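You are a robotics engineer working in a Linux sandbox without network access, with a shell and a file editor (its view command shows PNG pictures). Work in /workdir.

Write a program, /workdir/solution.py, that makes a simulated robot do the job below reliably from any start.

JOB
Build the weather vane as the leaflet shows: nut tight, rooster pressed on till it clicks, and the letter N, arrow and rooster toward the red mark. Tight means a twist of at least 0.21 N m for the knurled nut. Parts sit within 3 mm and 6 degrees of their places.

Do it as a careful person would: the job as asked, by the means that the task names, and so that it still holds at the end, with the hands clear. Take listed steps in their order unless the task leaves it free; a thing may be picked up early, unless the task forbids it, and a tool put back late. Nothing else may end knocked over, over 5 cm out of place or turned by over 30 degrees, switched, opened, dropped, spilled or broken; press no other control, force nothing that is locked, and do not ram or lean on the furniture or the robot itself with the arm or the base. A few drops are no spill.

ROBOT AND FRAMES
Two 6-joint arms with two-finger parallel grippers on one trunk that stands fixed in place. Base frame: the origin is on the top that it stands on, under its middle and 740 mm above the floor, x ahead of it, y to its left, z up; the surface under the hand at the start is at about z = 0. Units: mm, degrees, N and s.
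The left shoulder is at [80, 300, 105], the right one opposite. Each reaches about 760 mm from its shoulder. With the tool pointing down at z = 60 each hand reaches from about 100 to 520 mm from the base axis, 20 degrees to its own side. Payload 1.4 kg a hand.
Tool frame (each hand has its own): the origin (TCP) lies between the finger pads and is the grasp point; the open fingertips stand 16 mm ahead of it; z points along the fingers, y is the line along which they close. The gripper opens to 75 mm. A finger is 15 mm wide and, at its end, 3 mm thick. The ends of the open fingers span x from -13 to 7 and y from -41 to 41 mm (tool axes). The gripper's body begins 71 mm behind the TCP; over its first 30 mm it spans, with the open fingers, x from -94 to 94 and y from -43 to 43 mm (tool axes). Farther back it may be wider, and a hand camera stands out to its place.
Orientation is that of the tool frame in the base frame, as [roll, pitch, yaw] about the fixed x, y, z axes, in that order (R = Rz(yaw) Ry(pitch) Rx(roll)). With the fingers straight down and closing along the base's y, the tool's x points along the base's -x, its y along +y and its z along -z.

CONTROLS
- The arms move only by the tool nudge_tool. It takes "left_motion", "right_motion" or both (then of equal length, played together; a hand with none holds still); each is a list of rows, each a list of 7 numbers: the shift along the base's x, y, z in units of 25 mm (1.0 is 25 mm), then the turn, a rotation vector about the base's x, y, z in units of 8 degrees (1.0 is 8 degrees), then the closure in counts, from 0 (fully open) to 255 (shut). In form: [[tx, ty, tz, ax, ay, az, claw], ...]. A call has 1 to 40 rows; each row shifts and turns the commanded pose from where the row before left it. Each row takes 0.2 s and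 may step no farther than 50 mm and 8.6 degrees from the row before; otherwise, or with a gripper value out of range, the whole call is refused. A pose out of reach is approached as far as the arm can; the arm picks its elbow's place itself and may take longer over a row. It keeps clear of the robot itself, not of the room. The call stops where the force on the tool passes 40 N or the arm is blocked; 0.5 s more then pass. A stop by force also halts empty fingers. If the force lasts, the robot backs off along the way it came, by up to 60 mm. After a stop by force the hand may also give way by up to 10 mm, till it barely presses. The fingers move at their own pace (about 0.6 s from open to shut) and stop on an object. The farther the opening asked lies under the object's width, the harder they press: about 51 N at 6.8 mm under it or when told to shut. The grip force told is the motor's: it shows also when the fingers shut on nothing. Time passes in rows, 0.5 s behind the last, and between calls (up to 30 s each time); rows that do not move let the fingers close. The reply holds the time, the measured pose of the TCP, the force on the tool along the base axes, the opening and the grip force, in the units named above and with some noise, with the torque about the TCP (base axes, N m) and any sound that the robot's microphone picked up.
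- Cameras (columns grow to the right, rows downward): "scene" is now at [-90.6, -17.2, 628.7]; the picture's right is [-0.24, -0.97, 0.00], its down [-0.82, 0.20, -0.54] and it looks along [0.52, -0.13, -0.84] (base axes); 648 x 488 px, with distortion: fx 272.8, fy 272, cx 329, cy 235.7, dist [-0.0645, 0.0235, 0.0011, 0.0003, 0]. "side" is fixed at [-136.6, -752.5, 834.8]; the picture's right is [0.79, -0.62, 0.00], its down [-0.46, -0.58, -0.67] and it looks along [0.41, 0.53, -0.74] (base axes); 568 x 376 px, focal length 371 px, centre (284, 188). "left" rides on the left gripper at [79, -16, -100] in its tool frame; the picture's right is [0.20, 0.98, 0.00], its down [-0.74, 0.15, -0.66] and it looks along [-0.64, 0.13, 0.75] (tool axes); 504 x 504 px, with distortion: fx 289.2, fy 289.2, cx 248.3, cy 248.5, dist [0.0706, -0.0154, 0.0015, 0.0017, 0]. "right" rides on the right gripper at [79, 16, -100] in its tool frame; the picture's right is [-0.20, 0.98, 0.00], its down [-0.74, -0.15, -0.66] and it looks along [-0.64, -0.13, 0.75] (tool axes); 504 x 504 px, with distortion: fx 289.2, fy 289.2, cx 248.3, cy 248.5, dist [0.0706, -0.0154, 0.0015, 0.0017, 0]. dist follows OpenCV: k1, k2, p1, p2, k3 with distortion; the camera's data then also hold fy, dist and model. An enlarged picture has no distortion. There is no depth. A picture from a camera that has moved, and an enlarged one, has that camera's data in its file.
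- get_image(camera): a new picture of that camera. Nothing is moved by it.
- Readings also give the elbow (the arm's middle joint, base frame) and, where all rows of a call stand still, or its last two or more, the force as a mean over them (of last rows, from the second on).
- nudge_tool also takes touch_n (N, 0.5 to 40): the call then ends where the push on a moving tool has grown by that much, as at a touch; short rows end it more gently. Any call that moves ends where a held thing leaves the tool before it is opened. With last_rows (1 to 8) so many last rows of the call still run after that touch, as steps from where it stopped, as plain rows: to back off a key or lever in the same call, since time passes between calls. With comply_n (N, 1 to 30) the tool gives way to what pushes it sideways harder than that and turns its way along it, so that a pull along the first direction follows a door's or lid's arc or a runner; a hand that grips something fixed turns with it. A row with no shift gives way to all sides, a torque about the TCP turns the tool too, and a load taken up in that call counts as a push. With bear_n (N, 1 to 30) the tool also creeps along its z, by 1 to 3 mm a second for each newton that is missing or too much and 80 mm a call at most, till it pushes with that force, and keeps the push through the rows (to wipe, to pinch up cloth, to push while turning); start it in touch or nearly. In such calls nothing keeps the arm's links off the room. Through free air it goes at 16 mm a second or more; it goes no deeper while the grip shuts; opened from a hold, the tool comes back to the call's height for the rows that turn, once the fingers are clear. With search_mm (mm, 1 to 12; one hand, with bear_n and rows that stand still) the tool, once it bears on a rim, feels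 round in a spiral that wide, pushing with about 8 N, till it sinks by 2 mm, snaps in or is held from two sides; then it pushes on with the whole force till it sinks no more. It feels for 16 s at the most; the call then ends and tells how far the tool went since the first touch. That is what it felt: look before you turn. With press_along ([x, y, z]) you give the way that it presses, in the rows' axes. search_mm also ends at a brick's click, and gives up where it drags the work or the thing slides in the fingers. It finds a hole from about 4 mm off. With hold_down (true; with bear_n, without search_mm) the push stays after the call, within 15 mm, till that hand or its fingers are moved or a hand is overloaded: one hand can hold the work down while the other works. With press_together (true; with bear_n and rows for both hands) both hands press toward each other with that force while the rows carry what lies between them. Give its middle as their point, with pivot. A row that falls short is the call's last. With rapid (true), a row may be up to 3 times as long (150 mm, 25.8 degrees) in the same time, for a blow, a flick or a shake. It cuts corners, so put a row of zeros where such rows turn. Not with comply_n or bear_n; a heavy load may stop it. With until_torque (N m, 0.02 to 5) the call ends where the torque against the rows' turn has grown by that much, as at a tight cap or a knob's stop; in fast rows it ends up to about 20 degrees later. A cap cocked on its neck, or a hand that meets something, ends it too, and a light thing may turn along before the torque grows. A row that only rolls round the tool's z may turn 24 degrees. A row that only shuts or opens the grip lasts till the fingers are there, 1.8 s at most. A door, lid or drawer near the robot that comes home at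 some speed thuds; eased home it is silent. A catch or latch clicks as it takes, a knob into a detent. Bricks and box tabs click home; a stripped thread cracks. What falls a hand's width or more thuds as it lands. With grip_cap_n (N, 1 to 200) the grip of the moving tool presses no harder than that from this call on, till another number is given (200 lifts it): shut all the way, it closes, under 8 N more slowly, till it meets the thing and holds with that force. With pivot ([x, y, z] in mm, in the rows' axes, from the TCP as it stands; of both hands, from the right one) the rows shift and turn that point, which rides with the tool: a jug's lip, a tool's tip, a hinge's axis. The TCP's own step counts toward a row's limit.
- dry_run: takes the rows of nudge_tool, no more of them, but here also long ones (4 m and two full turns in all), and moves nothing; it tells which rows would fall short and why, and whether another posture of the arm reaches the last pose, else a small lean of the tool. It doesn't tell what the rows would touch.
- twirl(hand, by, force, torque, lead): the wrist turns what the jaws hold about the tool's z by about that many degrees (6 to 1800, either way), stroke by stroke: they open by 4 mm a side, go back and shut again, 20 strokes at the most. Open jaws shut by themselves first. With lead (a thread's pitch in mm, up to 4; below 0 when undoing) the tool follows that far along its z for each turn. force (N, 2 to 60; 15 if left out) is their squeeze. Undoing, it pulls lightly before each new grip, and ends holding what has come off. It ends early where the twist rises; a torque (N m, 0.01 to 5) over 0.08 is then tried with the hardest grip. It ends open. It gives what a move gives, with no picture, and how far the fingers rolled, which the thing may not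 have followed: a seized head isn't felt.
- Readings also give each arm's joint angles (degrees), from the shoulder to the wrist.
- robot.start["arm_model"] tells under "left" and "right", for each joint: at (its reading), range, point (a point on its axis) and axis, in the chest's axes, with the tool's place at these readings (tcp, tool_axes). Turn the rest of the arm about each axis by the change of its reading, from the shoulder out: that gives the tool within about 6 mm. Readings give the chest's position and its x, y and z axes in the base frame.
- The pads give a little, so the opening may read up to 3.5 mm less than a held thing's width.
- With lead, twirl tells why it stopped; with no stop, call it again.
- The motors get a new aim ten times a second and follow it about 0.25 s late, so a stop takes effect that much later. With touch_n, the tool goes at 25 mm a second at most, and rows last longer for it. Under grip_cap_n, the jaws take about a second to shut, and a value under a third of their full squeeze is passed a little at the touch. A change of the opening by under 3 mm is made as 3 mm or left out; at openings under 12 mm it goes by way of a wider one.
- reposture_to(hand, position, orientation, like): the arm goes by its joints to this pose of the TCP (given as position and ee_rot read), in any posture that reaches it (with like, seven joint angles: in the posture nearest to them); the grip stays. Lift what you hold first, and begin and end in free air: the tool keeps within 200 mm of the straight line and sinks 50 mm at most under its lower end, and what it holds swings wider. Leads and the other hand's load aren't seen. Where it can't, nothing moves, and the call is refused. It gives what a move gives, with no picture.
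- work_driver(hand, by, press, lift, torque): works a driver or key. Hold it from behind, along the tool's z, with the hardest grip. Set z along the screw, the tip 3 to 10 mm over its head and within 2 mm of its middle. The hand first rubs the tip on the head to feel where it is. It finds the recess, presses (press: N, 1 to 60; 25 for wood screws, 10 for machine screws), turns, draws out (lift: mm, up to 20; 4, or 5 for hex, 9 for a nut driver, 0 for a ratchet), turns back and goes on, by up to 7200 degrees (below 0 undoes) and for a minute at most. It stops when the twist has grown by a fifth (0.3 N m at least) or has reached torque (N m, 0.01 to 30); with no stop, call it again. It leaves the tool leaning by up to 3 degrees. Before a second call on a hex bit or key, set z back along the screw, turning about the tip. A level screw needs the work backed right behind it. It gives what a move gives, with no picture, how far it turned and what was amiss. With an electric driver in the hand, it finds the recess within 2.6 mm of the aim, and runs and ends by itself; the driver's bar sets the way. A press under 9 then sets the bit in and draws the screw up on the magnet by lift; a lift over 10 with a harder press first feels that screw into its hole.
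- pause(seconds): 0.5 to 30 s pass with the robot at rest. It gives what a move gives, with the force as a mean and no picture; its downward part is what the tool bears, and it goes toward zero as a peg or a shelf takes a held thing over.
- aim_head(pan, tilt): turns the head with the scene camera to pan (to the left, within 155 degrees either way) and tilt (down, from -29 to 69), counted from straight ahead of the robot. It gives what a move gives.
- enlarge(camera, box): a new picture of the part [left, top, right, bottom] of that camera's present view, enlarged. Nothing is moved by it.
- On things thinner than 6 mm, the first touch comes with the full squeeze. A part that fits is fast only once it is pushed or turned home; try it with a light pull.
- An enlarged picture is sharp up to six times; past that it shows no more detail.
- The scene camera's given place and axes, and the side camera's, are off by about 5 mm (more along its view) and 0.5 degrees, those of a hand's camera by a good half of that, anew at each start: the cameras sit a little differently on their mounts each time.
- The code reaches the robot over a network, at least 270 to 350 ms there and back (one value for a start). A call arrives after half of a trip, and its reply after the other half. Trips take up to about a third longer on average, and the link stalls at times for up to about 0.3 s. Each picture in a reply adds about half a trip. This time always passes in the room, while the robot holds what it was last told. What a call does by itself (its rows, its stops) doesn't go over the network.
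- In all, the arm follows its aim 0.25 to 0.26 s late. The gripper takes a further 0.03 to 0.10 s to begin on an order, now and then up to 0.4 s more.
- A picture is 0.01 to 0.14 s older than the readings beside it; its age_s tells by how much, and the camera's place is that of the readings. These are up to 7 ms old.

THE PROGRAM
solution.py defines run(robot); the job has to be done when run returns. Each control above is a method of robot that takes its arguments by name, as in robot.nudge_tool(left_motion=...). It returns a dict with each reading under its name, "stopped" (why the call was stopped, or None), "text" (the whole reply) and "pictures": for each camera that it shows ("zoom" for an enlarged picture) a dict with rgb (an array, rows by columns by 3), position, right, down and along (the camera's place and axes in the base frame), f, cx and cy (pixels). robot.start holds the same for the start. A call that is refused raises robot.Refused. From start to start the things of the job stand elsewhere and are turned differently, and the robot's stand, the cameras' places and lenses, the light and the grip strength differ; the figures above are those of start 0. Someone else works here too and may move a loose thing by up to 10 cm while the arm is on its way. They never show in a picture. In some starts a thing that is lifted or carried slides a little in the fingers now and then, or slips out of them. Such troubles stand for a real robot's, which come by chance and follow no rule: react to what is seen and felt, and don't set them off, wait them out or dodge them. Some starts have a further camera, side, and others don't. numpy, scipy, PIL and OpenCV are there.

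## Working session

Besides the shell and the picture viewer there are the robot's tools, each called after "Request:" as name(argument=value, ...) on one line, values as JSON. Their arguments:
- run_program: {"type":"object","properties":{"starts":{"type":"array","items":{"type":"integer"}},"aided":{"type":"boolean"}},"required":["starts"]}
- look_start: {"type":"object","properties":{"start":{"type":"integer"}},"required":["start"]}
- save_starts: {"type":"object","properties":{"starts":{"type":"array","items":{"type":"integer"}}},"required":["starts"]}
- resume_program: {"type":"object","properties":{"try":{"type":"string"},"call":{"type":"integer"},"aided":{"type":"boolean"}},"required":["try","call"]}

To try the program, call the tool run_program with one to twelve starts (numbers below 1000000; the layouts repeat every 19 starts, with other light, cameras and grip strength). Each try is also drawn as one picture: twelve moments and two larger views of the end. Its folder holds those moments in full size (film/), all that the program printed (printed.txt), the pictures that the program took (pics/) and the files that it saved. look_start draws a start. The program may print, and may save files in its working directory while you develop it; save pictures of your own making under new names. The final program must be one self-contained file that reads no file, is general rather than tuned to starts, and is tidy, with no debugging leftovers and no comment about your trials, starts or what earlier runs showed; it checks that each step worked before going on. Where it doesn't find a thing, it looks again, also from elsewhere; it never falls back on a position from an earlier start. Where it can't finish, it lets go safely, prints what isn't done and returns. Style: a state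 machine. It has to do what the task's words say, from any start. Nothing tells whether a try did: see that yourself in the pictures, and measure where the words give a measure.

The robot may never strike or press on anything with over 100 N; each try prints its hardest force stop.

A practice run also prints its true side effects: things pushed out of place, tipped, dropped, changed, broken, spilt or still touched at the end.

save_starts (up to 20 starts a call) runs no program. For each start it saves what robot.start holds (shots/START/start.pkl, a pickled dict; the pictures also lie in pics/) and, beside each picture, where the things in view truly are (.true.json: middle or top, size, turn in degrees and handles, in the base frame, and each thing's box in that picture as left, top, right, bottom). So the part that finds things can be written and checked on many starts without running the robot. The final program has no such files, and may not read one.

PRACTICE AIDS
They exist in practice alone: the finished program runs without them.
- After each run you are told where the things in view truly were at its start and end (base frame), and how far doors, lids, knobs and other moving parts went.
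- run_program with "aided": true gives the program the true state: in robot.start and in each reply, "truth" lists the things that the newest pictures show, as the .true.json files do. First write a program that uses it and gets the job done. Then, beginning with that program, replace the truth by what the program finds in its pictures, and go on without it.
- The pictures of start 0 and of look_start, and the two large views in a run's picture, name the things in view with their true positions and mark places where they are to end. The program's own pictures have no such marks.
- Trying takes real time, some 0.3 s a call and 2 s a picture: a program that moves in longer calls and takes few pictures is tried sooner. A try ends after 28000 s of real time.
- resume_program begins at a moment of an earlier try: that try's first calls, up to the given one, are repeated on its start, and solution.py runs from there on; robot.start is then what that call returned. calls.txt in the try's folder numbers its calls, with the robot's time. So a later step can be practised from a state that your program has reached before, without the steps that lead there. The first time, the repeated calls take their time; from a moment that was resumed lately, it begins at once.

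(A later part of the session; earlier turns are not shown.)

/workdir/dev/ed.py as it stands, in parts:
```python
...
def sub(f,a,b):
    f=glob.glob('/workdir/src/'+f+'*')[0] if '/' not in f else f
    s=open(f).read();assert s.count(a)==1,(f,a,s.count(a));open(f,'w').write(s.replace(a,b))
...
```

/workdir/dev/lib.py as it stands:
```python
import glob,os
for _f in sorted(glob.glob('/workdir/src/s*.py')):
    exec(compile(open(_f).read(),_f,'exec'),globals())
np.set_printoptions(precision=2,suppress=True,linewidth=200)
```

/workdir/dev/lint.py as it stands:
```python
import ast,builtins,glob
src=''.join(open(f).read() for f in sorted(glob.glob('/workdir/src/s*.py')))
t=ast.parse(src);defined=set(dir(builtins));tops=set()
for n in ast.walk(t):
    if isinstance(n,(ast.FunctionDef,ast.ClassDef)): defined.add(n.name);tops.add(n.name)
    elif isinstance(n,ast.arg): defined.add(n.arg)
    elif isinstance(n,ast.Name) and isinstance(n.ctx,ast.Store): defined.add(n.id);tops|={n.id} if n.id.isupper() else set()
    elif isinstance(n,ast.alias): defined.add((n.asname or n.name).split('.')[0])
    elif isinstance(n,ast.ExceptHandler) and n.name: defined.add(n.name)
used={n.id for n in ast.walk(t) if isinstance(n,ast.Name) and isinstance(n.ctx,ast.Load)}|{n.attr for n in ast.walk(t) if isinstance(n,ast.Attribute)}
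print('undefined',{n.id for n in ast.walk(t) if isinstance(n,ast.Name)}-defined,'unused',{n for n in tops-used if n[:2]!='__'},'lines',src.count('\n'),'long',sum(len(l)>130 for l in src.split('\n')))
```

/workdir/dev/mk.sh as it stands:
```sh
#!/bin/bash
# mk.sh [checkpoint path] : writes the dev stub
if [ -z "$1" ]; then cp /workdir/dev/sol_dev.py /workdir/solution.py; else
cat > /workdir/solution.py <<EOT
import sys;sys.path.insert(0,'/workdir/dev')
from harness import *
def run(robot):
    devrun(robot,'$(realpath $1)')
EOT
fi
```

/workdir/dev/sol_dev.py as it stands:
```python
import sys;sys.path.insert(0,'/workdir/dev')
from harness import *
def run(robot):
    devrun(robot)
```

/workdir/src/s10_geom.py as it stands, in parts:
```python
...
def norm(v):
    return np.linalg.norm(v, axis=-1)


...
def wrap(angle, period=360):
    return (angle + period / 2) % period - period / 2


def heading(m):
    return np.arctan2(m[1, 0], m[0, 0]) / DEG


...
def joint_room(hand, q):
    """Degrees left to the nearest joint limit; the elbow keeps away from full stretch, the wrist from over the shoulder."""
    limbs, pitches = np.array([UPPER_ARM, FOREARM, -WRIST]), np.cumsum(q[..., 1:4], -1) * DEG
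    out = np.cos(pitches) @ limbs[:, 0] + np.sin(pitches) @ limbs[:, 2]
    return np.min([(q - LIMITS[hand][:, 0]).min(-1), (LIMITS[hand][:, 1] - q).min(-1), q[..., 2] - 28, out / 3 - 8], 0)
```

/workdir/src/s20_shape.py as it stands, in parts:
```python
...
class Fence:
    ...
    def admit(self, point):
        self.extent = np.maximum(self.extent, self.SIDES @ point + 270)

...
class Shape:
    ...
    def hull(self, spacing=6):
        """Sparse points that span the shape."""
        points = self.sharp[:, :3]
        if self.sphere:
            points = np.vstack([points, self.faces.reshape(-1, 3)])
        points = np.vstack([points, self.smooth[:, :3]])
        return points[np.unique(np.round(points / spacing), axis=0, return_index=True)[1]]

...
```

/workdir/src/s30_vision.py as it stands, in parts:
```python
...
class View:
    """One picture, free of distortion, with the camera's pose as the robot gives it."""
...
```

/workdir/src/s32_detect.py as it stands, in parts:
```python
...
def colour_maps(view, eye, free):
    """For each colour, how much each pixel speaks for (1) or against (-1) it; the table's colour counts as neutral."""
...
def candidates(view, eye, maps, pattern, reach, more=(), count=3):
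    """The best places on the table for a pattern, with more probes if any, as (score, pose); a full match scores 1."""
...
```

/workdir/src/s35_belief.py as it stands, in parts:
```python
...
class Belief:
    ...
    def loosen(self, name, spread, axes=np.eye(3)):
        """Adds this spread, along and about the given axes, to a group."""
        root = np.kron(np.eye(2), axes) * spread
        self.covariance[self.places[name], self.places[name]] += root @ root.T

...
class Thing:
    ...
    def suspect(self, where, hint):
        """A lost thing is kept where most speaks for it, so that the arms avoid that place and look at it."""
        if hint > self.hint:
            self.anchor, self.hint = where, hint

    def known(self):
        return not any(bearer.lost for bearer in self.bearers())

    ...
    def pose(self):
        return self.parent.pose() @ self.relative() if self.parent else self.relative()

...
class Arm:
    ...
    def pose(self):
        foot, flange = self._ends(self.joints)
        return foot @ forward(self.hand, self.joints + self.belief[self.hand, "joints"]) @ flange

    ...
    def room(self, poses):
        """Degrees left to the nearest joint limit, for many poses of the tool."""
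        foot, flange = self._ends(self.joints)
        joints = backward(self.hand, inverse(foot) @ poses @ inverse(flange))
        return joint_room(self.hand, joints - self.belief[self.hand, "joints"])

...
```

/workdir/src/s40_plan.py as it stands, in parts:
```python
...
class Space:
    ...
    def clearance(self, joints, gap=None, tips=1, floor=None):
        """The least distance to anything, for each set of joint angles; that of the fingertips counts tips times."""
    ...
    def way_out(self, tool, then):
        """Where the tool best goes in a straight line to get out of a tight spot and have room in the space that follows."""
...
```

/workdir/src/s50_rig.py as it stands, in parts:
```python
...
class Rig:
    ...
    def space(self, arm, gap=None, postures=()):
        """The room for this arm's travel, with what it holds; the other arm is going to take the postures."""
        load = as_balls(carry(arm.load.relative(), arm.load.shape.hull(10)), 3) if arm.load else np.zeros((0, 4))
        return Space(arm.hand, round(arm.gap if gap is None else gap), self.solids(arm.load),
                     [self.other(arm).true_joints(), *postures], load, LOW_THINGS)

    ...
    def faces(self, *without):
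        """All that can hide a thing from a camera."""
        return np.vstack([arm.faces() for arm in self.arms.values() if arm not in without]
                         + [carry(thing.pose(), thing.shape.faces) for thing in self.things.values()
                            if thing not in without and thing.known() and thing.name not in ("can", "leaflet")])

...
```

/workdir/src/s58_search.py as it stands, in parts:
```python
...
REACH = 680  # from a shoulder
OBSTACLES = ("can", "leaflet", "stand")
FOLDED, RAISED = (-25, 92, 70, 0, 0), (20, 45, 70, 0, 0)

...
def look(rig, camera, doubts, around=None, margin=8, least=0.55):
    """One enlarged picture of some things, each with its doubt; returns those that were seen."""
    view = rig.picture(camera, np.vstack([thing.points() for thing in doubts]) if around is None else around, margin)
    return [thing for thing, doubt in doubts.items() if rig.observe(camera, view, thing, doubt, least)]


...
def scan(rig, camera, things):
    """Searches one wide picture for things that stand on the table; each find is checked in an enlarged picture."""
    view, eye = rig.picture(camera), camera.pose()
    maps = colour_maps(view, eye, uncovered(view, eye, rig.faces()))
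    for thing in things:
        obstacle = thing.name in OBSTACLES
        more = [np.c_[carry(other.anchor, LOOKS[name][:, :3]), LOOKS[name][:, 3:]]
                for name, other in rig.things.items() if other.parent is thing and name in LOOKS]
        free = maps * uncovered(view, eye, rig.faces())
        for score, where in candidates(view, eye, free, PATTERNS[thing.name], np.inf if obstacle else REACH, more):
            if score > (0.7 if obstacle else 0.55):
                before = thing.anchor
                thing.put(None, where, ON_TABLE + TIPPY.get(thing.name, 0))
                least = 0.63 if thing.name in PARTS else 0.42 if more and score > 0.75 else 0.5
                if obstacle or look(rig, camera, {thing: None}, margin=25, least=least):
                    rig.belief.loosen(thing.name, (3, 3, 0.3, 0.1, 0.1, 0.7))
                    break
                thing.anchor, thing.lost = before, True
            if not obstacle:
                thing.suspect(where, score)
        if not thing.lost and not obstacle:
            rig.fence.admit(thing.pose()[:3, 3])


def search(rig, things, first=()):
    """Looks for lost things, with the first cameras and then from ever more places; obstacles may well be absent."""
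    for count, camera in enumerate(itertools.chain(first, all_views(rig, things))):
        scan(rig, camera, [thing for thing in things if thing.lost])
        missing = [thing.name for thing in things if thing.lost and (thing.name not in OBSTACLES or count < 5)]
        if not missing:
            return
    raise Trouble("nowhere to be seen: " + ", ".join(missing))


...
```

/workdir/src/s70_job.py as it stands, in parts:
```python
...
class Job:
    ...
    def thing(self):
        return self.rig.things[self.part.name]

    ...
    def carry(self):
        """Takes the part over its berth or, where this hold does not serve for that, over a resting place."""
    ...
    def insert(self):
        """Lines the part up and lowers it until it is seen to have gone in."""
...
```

```bash
cd /workdir && cat dev/ed.py; cat > dev/o1.py <<'EOT'
"""obstacle detection over the first scene pictures of runs"""
import sys;sys.path.insert(0,'/workdir/dev')
from harness import *
import glob,json
np.set_printoptions(precision=1,suppress=True,linewidth=200)
def truth(lay,key):
    for g in glob.glob('/workdir/shots/%d/pics/*.true.json'%lay):
        d=json.load(open(g));d=d if isinstance(d,list) else d.get('things',d)
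        for t in d:
            if key in t['name']: return t
def load(f):
    d=json.load(open(f[:-4]+'.json'));d['rgb']=cv2.imread(f)[...,::-1].copy();return View(d)
name,key=sys.argv[1],sys.argv[2]
for run in sorted(glob.glob('/workdir/runs/*/pics')):
    n=int(run.split('start')[1].split('/')[0]);t=truth(n%19,key)
    out=[]
    for f in sorted(glob.glob(run+'/*_scene.png'))[1:7]:
        v=load(f);eye=v.given;maps=colour_maps(v,eye,v.valid)*v.valid
        c=candidates(v,eye,maps,PATTERNS[name],np.inf,count=1)
        if c:
            s,w=c[0];p=carry(w,SHAPES[name].hull());mid=carry(w,(SHAPES[name].hull().min(0)+SHAPES[name].hull().max(0))/2)
            out.append('%.2f/%3.0f/%4.0f'%(s,norm((mid-t['centre'])[:2]) if t else -1,wrap(heading(w)-t['yaw'],180 if name=='stand' else 360) if t else 0))
        else: out.append('     -       ')
    print(run.split('/')[-2],n%19,' | '.join(out))
EOT
python3 dev/o1.py can 'ring can'; python3 dev/o1.py stand 'stand';python3 dev/o1.py leaflet 'leaflet'
```

```text
import glob
def sub(f,a,b):
    f=glob.glob('/workdir/src/'+f+'*')[0] if '/' not in f else f
    s=open(f).read();assert s.count(a)==1,(f,a,s.count(a));open(f,'w').write(s.replace(a,b))
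def cut(f,a,z,b):
    """replace from a up to (not including) z"""
    f=glob.glob('/workdir/src/'+f+'*')[0] if '/' not in f else f
    s=open(f).read();assert s.count(a)==1,(f,a,s.count(a));i=s.index(a);j=s.index(z,i+1) if z else len(s);open(f,'w').write(s[:i]+b+s[j:])
043_start114 0 0.96/  6/   5 |      -        | 0.94/  9/   5 | 1.00/  6/   5
043_start115 1 0.94/ 27/  -5 |      -        | 0.98/ 14/   5 | 1.00/ 35/   5 |      -        | 1.00/ 14/  -5
043_start116 2 0.84/ 16/  -5 |      -        | 0.79/135/ 115 | 0.85/ 16/  -5 |      -        | 0.92/  4/   5
043_start117 3 0.85/ 37/  10 | 0.26/1128/ -90 | 0.92/ 20/ -10 | 0.99/ 25/  10 |      -        | 1.00/ 28/   0
043_start118 4 1.00/  5/  -5 | 0.48/157/  65 | 1.00/ 16/  -5 | 1.00/  5/  -5 | 0.46/157/  65 | 1.00/ 16/  -5
043_start119 5 0.96/ 17/   5 |      -        | 0.93/  6/   5 | 1.00/ 17/   5 |      -        | 0.98/  6/   5
043_start120 6 0.95/ 17/   5 | 0.38/216/  75 | 0.96/  6/   5 | 0.95/ 17/   5 | 0.44/216/  75 | 0.97/  6/   5
043_start121 7 0.77/ -1/   0 |      -        | 0.90/ -1/   0 | 0.80/ -1/   0 |      -        | 0.90/ -1/   0
044_start116 2 0.86/ 16/  -5 |      -        | 0.82/132/ 115 | 0.87/ 19/   5 |      -        | 0.92/  4/   5
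045_start116 2 0.83/ 16/  -5 |      -        | 0.80/ 77/  65 | 0.87/ 19/   5 |      -        | 0.92/  4/   5
045_start122 8 0.93/ 21/   5 |      -        | 0.89/ 16/   5 | 0.98/ 21/   5 |      -        | 1.00/ 16/   5
045_start123 9 0.94/ 16/   5 | 0.30/1258/ -95 | 1.00/ 23/   5 | 1.00/ 16/   5
045_start135 2 0.81/ 87/ -65 |      -        | 0.75/ 79/  65 | 0.87/ 11/   5 |      -        | 0.92/  4/   5
043_start114 0 1.00/  8/ -90 | 0.95/  7/ -15 | 0.98/ 10/   0 | 1.00/  8/ -90
043_start115 1 0.76/ 15/   0 | 0.84/730/  60 | 0.74/ 14/ -90 | 0.82/741/   0 | 0.83/720/  60 | 0.72/ 15/ -90
043_start116 2 0.96/ 13/ -15 | 0.63/530/  15 | 0.90/ 18/   0 | 0.96/ 13/   0 | 0.98/702/  75 | 0.94/ 16/   0
043_start117 3 0.88/ 10/ -15 | 0.90/  2/ -15 | 0.95/ 16/   0 | 0.87/ 13/ -60 | 0.89/  2/ -15 | 0.92/ 13/   0
043_start118 4 1.00/ 16/ -87 | 1.00/ 17/   3 | 1.00/ 25/ -87 | 1.00/ 16/ -87 | 1.00/ 17/   3 | 1.00/ 18/   3
043_start119 5 0.93/  6/ -15 | 0.92/ 10/ -75 | 0.88/  6/  75 | 0.89/  3/ -15 | 0.91/ 10/ -15 | 0.89/  6/  75
043_start120 6 0.94/  8/ -30 | 0.99/ 16/ -75 | 1.00/  9/ -90 | 0.89/ 13/   0 | 0.97/ 16/ -75 | 1.00/  9/ -90
043_start121 7 0.98/749/  56 | 0.99/756/  71 | 0.94/742/  56 | 0.95/746/  56 | 0.99/756/  71 | 0.92/738/  56
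044_start116 2 0.96/ 17/  75 | 0.60/255/ -75 | 0.93/ 16/   0 | 0.95/ 17/ -15 | 0.97/698/ -90 | 0.95/ 16/   0
045_start116 2 0.95/ 13/   0 | 0.60/255/ -75 | 0.94/ 16/ -15 | 0.99/714/ -90 | 0.98/702/  75 | 0.91/ 18/   0
045_start122 8 0.93/  9/ -15 | 0.98/ 18/ -75 | 1.00/ 13/ -90 | 0.90/  8/   0 | 0.97/ 18/ -75 | 1.00/  9/ -90
045_start123 9 0.96/508/  56 | 0.99/497/  41 | 0.68/  7/ -79 | 0.99/508/  56
045_start135 2 0.69/715/  30 | 0.63/499/ -15 | 0.77/  5/ -15 | 0.76/  8/  15 | 0.80/707/ -90 | 0.81/  5/ -15
043_start114 0 0.71/636/  12 | 0.82/  2/  -4 | 0.73/650/  14 | 0.99/ 11/  -2
043_start115 1 0.59/572/   7 | 0.80/ 34/  -3 | 0.64/576/  -3 | 0.96/ 23/  -1 | 0.99/ 28/  -1 | 0.64/576/  -3
043_start116 2 0.68/  9/  -4 | 0.36/402/  44 | 0.62/580/  48 | 0.80/ 26/  -4 | 0.39/138/  60 | 0.63/569/  38
043_start117 3 0.52/582/  30 | 0.56/363/-140 | 0.61/ 31/  -2 | 0.55/341/  20 | 0.59/534/   8 | 0.60/ 31/  -2
043_start118 4 0.64/591/  22 | 0.64/586/  26 | 0.63/594/  58 | 0.91/ 40/  -2 | 0.84/ 10/  -2 | 0.61/624/  40
043_start119 5 0.64/544/  40 | 0.73/ 12/  -4 | 0.73/559/  38 | 1.00/ 13/  -4 | 1.00/  8/  -2 | 0.74/559/  38
043_start120 6 0.68/524/  50 | 0.66/525/  52 | 0.67/539/  48 | 0.96/ 11/  -2 | 0.96/  8/  -2 | 0.66/545/  50
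043_start121 7 0.88/ 19/  -1 | 0.29/696/ -57 | 0.81/ 22/  -5 | 0.90/ 19/  -1 | 0.29/668/ -45 | 0.80/ 22/  -5
044_start116 2 0.65/ 14/  -4 | 0.36/403/  42 | 0.64/569/  38 | 0.83/ 14/  -4 | 0.36/402/  44 | 0.62/672/  50
045_start116 2 0.63/ 10/  -2 | 0.36/403/  42 | 0.62/576/  48 | 0.79/ 14/  -4 | 0.36/402/  44 | 0.62/579/  48
045_start122 8 0.62/597/  44 | 0.63/ 12/  -4 | 0.64/576/  34 | 0.87/  4/  -2 | 0.98/ 12/   0 | 0.63/585/  32
045_start123 9 0.73/  1/  -2 | 0.67/478/  58 | 0.69/466/  50 | 0.89/  8/  -2
045_start135 2 0.86/ 11/   0 | 0.47/714/ -68 | 0.58/591/  46 | 0.95/ 15/  -2 | 0.45/179/  72 | 0.56/586/  50
```

```bash
cd /workdir && cat > /tmp/t.py <<'EOT'
import sys;sys.path.insert(0,'/workdir/dev')
from harness import *
import glob,json
np.set_printoptions(precision=1,suppress=True,linewidth=200)
def truth(lay,key):
    for g in glob.glob('/workdir/shots/%d/pics/*.true.json'%lay):
        d=json.load(open(g));d=d if isinstance(d,list) else d.get('things',d)
        for t in d:
            if key in t['name']: return t
for run in sorted(glob.glob('/workdir/runs/0[34]*')):
    fs=sorted(glob.glob(run+'/ck_*choose*'))
    if not fs: continue
    try: job,name,n=pickle.load(open(fs[0],'rb'))
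    except Exception as e: continue
    rig=job.rig;lay=int(run.split('start')[1].split('_')[0])%19;o=[]
    for name,key in(('can','ring can'),('leaflet','leaflet'),('stand','stand')):
        th=rig.things[name];t=truth(lay,key);w=th.pose();mid=carry(w,(SHAPES[name].hull().min(0)+SHAPES[name].hull().max(0))/2)
        o.append('%s %s'%(name,'LOST' if th.lost else '%3.0f/%4.0f'%(norm((mid-t['centre'])[:2]),wrap(heading(w)-t['yaw'],180 if name=='stand' else 360)) if t else '?'))
    print(run.split('/')[-1],lay,o)
print([ (l,truth(l,'leaflet') and truth(l,'leaflet')['centre']) for l in range(19)])
EOT
python3 /tmp/t.py
```

```text
033_start62 5 ['can  16/  -5', 'leaflet  12/  -2', 'stand  12/ -75']
033_start70 13 ['can  16/   5', 'leaflet   7/  -1', 'stand   4/ -75']
033_start74 17 ['can   2/   5', 'leaflet  18/  -3', 'stand   8/  85']
044_start116 2 ['can 115/ 115', 'leaflet  11/  -4', 'stand  17/  75']
045_start116 2 ['can 115/ 115', 'leaflet  11/  -4', 'stand  13/   0']
045_start122 8 ['can  21/   5', 'leaflet   7/   0', 'stand   0/  15']
045_start123 9 ['can  16/   5', 'leaflet   1/  -2', 'stand 508/  56']
045_start135 2 ['can  18/  -5', 'leaflet   8/  -2', 'stand   7/ -15']
[(0, [632.0, -455.0, 133.0]), (1, [634.0, -453.0, 133.0]), (2, [667.0, -368.0, 133.0]), (3, [828.0, -169.0, 133.0]), (4, [718.0, -591.0, 133.0]), (5, [668.0, -461.0, 133.0]), (6, [629.0, -530.0, 133.0]), (7, [606.0, -110.0, 133.0]), (8, [698.0, -452.0, 133.0]), (9, [670.0, -293.0, 133.0]), (10, [718.0, -416.0, 133.0]), (11, [663.0, -424.0, 133.0]), (12, [698.0, -220.0, 133.0]), (13, [669.0, -374.0, 133.0]), (14, [705.0, -299.0, 133.0]), (15, [699.0, -235.0, 133.0]), (16, [679.0, -288.0, 133.0]), (17, [697.0, -420.0, 133.0]), (18, [707.0, -441.0, 133.0])]
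```

```bash
cd /workdir && cat > /tmp/e.py <<'EOT'
import sys;sys.path.insert(0,'/workdir/dev')
from ed import *
sub('s58','''OBSTACLES = ("can", "leaflet", "stand")
''','''TALL = ("can", "leaflet")  # they seldom show whole, so the best of several pictures counts
OBSTACLES = (*TALL, "stand")
''')
sub('s58','''        for score, where in candidates(view, eye, free, PATTERNS[thing.name], np.inf if obstacle else REACH, more):
            if score > (0.7 if obstacle else 0.55):
                before = thing.anchor
                thing.put(None, where, ON_TABLE + TIPPY.get(thing.name, 0))
                least = 0.63 if thing.name in PARTS else 0.42 if more and score > 0.75 else 0.5
                if obstacle or look(rig, camera, {thing: None}, margin=25, least=least):
                    rig.belief.loosen(thing.name, (3, 3, 0.3, 0.1, 0.1, 0.7))
                    break
                thing.anchor, thing.lost = before, True
            if not obstacle:
                thing.suspect(where, score)
        if not thing.lost and not obstacle:
            rig.fence.admit(thing.pose()[:3, 3])
''','''        for score, where in candidates(view, eye, free, PATTERNS[thing.name], np.inf if thing.name in TALL else REACH, more):
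            if thing.name in OBSTACLES:
                if score > max(0.6 if thing.name in TALL else 0.7, thing.hint):
                    thing.put(None, where, ON_TABLE)
                    thing.hint = score
                break
            if score > 0.55:
                before = thing.anchor
                thing.put(None, where, ON_TABLE + TIPPY.get(thing.name, 0))
                least = 0.63 if thing.name in PARTS else 0.42 if more and score > 0.75 else 0.5
                if look(rig, camera, {thing: None}, margin=25, least=least):
                    rig.belief.loosen(thing.name, (3, 3, 0.3, 0.1, 0.1, 0.7))
                    rig.fence.admit(thing.pose()[:3, 3])
                    break
                thing.anchor, thing.lost = before, True
            thing.suspect(where, score)
''')
sub('s58','''        obstacle = thing.name in OBSTACLES
        more =''','''        more =''')
sub('s58','''        scan(rig, camera, [thing for thing in things if thing.lost])
        missing = [thing.name for thing in things if thing.lost and (thing.name not in OBSTACLES or count < 5)]
''','''        scan(rig, camera, [thing for thing in things if thing.lost or thing.name in TALL and count < 6])
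        missing = [thing.name for thing in things if (count < 5 if thing.name in OBSTACLES else thing.lost)]
''')
sub('s50','''if thing not in without and thing.known() and thing.name not in ("can", "leaflet")])''','''if thing not in without and thing.known() and thing.name not in TALL])''')
EOT
grep -n "hint" src/*.py | cut -c1-160
```

```text
src/s35_belief.py:87:        self.lost, self.hint = True, 0
src/s35_belief.py:89:    def suspect(self, where, hint):
src/s35_belief.py:91:        if hint > self.hint:
src/s35_belief.py:92:            self.anchor, self.hint = where, hint
src/s58_search.py:87:            if thing.lost and thing.hint:
src/s58_search.py:88:                thing.hint = 0
src/s70_job.py:86:            holder.lost, holder.hint = True, 1
```

```bash
cd /workdir && sed -i 's/max(0.6 if thing.name in TALL else 0.7, thing.hint)/max(0.7, thing.hint)/' /tmp/e.py && cat >> /tmp/e.py <<'EOT'
sub('s40','''    def way_out(self, tool, then):
        """Where the tool best goes in a straight line to get out of a tight spot and have room in the space that follows."""''','''    def way_out(self, arm, tool, then):
        """Where the tool best goes in a straight line to get out of a tight spot and have room in the space that follows."""''')
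sub('s40','''            clear, room = self.clearance(way, floor=0), joint_room(self.hand, way)
            usable = np.cumprod((clear > min(clear[0] - 1.5, 8)) & (room > min(room[0] - 0.5, 2)))''','''            clear, room = self.clearance(way, floor=0), arm.room(poses)
            usable = np.cumprod((clear > min(clear[0] - 1.5, 8)) & (room > min(room[0] - 0.01, 2.5)))''')
sub('s50','self.space(arm).way_out(arm.pose(), space), space.way_out(where, space)','self.space(arm).way_out(arm, arm.pose(), space), space.way_out(arm, where, space)')
EOT
python3 /tmp/e.py && grep -n "way_out" src/*.py dev/sim2.py | cut -c1-170; cat src/s65_turn.py
```

```text
src/s40_plan.py:93:    def way_out(self, arm, tool, then):
src/s50_rig.py:107:        out, before = self.space(arm).way_out(arm, arm.pose(), space), space.way_out(arm, where, space)
# ---------------------------------------------------------------- tightening the nut

NUT_SEAT, NUT_PITCH = 135.7, 1.25
NUT_HOLDS = holds("nut", heights(9), [0], range(14, 54, 4), [12], 30.7, 14, 30)
TIGHT = 0.38  # N m beyond the arm's friction


def heading_on_base(rig, thing):
    return heading(inverse(rig.things["base"].pose()) @ thing.pose())


def plan_strokes(rig):
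    """The arm, the hold and the ends of the longest arc through which a hand can turn the nut."""
    mast, turns = rig.things["mast"], np.arange(0, 360, 5)
    solids = rig.solids(mast, rig.things["nut"], rig.things["small ball"])
    best, most = None, 0
    for arm, hold in itertools.product(rig.arms.values(), NUT_HOLDS):
        low, high = (about(mast.pose() @ shift(z=z), turns, hold.tool) for z in (NUT_SEAT, NUT_SEAT + 8))
        clear = Space(arm.hand, round(hold.opening), solids).clearance(backward(arm.hand, low))
        good = (np.minimum(arm.room(low), arm.room(high)) > 5) & (clear > 8)
        length = -5
        for k in range(2 * len(turns)):
            length = length + 5 if good[k % len(turns)] else -5
            if length >= 40 and (worth := min(length, 130) - 40 * hold.cost) > most:
                spare = max(length - 110, 0) / 2
                best, most = (arm, hold, 5 * k - spare, 5 * k - length + spare), worth
    if best is None:
        raise Trouble("no hand can turn the nut")
    return best


class Wrench:
    """A hand that turns the nut clockwise, stroke by stroke, from the first angle to the last."""

    def __init__(self, rig):
        self.rig, self.nut, self.mast = rig, rig.things["nut"], rig.things["mast"]
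        self.arm, self.hold, self.first, self.last = plan_strokes(rig)
        self.friction = [0.05]

    def height(self):
        return self.nut.relative()[2, 3]

    def arc(self, *angles):
        return about(self.mast.pose() @ shift(z=self.height()), np.linspace(angles[0], angles[-1], 16), self.hold.tool)

    def angle(self):
        middle = (self.first + self.last) / 2
        return middle + wrap(heading(inverse(self.mast.pose()) @ self.arm.pose() @ inverse(self.hold.tool)) - middle)

    def look(self):
        self.rig.unsettle(self.mast)
        self.nut.put(self.mast, shift(z=self.height()), (0.4, 0.4, 1.5, 1, 1, 1), MAST_TIP - NUT_SEAT)
        doubts = {self.mast: None, self.rig.things["small ball"]: None, self.nut: ASKEW}
        return self.nut in look(self.rig, self.rig.cameras[self.arm.hand], doubts, self.nut.points(), 30)

    def come(self):
        middle = (self.first + self.last) / 2
        park(self.rig, self.rig.other(self.arm))
        self.rig.travel(self.arm, self.arc(middle)[0] @ shift(z=-35), self.hold.opening)
        if not self.look():
            self.nut.lost = True
            raise Trouble("the nut is not to be seen on the mast")
        self.rig.glide(self.arm, self.arc(middle)[0], mm=10)

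    def open_at(self, angle):
        self.rig.grip(self.arm, self.hold.opening)
        self.rig.glide(self.arm, *self.arc(self.angle(), angle), mm=30, degrees=8)

    def shut(self, force):
        self.rig.grip(self.arm, 0, grip_cap_n=force)
        if abs(self.arm.gap - self.hold.width + 1) > 4:
            self.rig.grip(self.arm, self.hold.opening)
            raise Trouble("the fingers missed the nut")

    def stroke(self, sink):
        """One light stroke that bears down a little; tells whether the nut resisted."""
        self.shut(30)
        poses = [shift(z=-sink * min(k / 5, 1)) @ where for k, where in enumerate(self.arc(self.first, self.last))]
        stopped = self.rig.push(self.arm, *poses, degrees=7, until_torque=0.15)["stopped"]
        self.nut.anchor = shift(z=NUT_PITCH * (self.angle() - self.first) / 360) @ self.nut.anchor
        if not stopped:
            self.friction.append(self.arm.torque[2])
        return bool(stopped)

    def pull(self):
        """Turns on in small steps with the hardest grip; returns the greatest twist that the nut took."""
        self.rig.settle(self.arm, self.arc(self.first)[0], 1)
        self.shut(200)
        friction, most = max(np.median(self.friction), 0), 0
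        for angle in np.arange(self.first - 3, self.last, -3):
            self.rig.play(self.arm, [self.arm.reading_for(self.arc(angle)[0])] * 3)
            most = max(most, self.arm.torque[2] - friction)
            if most > TIGHT or self.arm.torque[2] - friction < most - 0.12:
                break
        self.rig.relax(self.arm)
        return most

    def square_up(self):
        """Eases the whole vane back through the play of the mast in its socket, until the cross lies square to the base."""
        rig, cross = self.rig, self.rig.things["cross"]
        doubts = {self.mast.parent: None, cross: SWUNG / 3, **dict.fromkeys(borne(rig, cross))}
        for _ in range(4):
            rig.belief.loosen("mast", SWUNG / 4)
            for camera in (head_on(rig, cross.pose()[:3, 3]), rig.cameras[self.arm.hand]):
                look(rig, camera, doubts)
            if abs(off := heading_on_base(rig, cross)) < 0.7:
                return
            rig.settle(self.arm, self.arc(self.angle())[0])
            self.shut(30)
            rig.push(self.arm, *self.arc(self.angle(), self.angle() - np.clip(off, -6, 6)), degrees=1)
            self.mast.anchor = self.mast.anchor @ spin(-off)
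            rig.grip(self.arm, self.hold.opening)

    def leave(self):
        self.rig.glide(self.arm, self.arm.pose() @ shift(z=-35), mm=10)


def tighten(rig):
    wrench, pulls = Wrench(rig), [0]
    wrench.come()
    resisted = False
    for turned in np.arange(0, 12 * 360, wrench.first - wrench.last):
        wrench.open_at(wrench.first)
        if resisted or turned % 500 < wrench.first - wrench.last:
            wrench.look()
        if resisted and wrench.height() < NUT_SEAT + 1.8:
            pulls.append(wrench.pull())
        else:
            resisted = wrench.stroke(2.5 if wrench.height() > PARTS["nut"].seat[2, 3] - 1 else 0.8)
        if tight := max(pulls) > (TIGHT if len(pulls) < 4 else 0.27):
            break
    wrench.open_at((wrench.first + wrench.last) / 2)
    wrench.square_up()
    wrench.leave()
    if not tight:
        raise Trouble("the nut does not come tight")


# ---------------------------------------------------------------- pressing the rooster on and turning the arrow

def press(rig, arm):
    """Presses the held part straight down, ever harder, until it clicks; the joints' aims lead so that it stays upright."""
    start, force = backward(arm.hand, arm.aim), 0
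    lead = give(arm.hand, start, arm.load.relative()[:3, 3])
    while not rig.clicked and force < 30 and joint_room(arm.hand, start + lead * force) > -3:
        rig.play(arm, [forward(arm.hand, start + lead * (force + more)) for more in (0.75, 1.5, 1.5, 1.5)])
        force += 1.5


@functools.lru_cache
def prods(way):
    """Tool poses, in the arrow's frame, at which the shut fingertips touch one of its fins to turn it this way (1 or -1)."""
    solids = SHAPES["arrow"].solids + [solid.at(PARTS["rooster"].seat) for solid in SHAPES["rooster"].solids]
    balls, found = hand_balls("right", 0), []
    for x, slant, tilt in grid((-88, 102), range(-90, 91, 30), (25, 35, 45, 57, 70)):
        tool = tool_pose((x, 0, 21), 90 * way * np.sign(x) + slant, tilt) @ shift(z=-14)
        tools = about(np.eye(4), -way * np.arange(0, 12, 0.2), tool)
        centres = place_balls(tools[:, :3, 3], tools[:, :3, :3], balls)[..., :3]
        apart = np.min([solid.distance(centres) for solid in solids], 0) - balls[:, 3]
        touch = np.argmax(apart.min(1) > 0)
        if touch and apart[touch, balls[:, 2] < -40].min() > 6:
            found.append(tools[touch])
    return np.array(found)


def plan_swing(rig, angle):
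    """The arm and the tool poses of the push that turns the arrow farthest toward this angle."""
    arrow, way = rig.things["arrow"], np.sign(angle)
    turning = [thing for thing in rig.things.values() if arrow in thing.bearers()]
    angles = np.r_[-12 * way, -6 * way, np.linspace(0, angle, int(abs(angle) / 6) + 2)]
    where, still = arrow.pose(), rig.solids(*turning)
    rooms = [still + [solid.at(where @ spin(turn) @ inverse(where)) for thing in turning for solid in thing.solids()]
             for turn in angles[2:]]
    poses = about(where, angles, prods(way)[:, None])
    best, most = (None, None), 0
    for arm in rig.arms.values():
        slack = np.minimum.accumulate(arm.room(poses), 1)[:, 2:]
        bounds = np.where(slack > 4, np.abs(angles[2:]) + np.minimum(slack, 20), 0)
        for k in np.argsort(-bounds.max(1)):
            if bounds[k].max() <= most:
                break
            joints, clear = backward(arm.hand, poses[k]), np.inf
            for n in np.flatnonzero(bounds[k]):
                clear = min(clear, Space(arm.hand, 0, still).clearance(joints[n + 2])[0],
                            3 * Space(arm.hand, 0, rooms[n]).clearance(joints[n])[0])
                if clear < 12:
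                    break
                if n and (worth := bounds[k, n] - max(30 - clear, 0)) > most:
                    best, most = (arm, poses[k, :n + 3]), worth
    return best


def swing(rig, wanted, slack):
    """Turns the arrow on its pin until its heading on the base is the wanted one."""
    arrow = rig.things["arrow"]
    for _ in range(10):
        off = wrap(wanted - heading_on_base(rig, arrow))
        if abs(off) < slack:
            return
        arm, poses = plan_swing(rig, off)
        if arm is None:
            arm, poses = plan_swing(rig, off - 360 * np.sign(off))
        if arm is None:
            raise Trouble("no hand reaches the arrow")
        park(rig, rig.other(arm))
        tools = inverse(arrow.pose()) @ poses
        rig.travel(arm, poses[0], 0)
        look(rig, rig.cameras[arm.hand], around(rig, arrow.parent, arrow, SWUNG), arrow.points())
        before = arrow.pose()
        rig.settle(arm, before @ tools[1], 1)
        rig.push(arm, *before @ tools[2:], mm=6, degrees=3.5)
        turned = heading(inverse(before) @ arm.pose() @ inverse(tools[2]))
        arrow.put(arrow.parent, arrow.relative() @ spin(turned), (0.5, 0.5, 0.3, 1, 1, 4), arrow.entry)
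        rig.unsettle(arrow.parent)
        rig.glide(arm, about(arrow.pose(), [-10 * np.sign(turned)], inverse(arrow.pose()) @ arm.pose())[0], mm=10)
        if not confirm(rig, arrow, [rig.cameras[arm.hand]]):
            raise Trouble("the arrow is not to be seen on the mast")
    raise Trouble("the arrow does not stay at its heading")
```

```bash
cd /workdir && df -h /workdir | tail -1; nproc; free -m | head -2; du -sh runs/045_start116/*/ ; rm -rf runs/045*/m runs/045*/ov runs/046* runs/044*/m runs/044*/ov; dev/mk.sh; python3 dev/lint.py; python3 -c "
import sys;sys.path.insert(0,'dev')
import harness"
```

```text
/dev/vda        252G  4.3G   77G   6% /
2
               total        used        free      shared  buff/cache   available
Mem:            3984         354        3435          13         436        3629
3.1M	runs/045_start116/film/
114M	runs/045_start116/m/
11M	runs/045_start116/ov/
82M	runs/045_start116/pics/
undefined set() unused set() lines 2983 long 0
```

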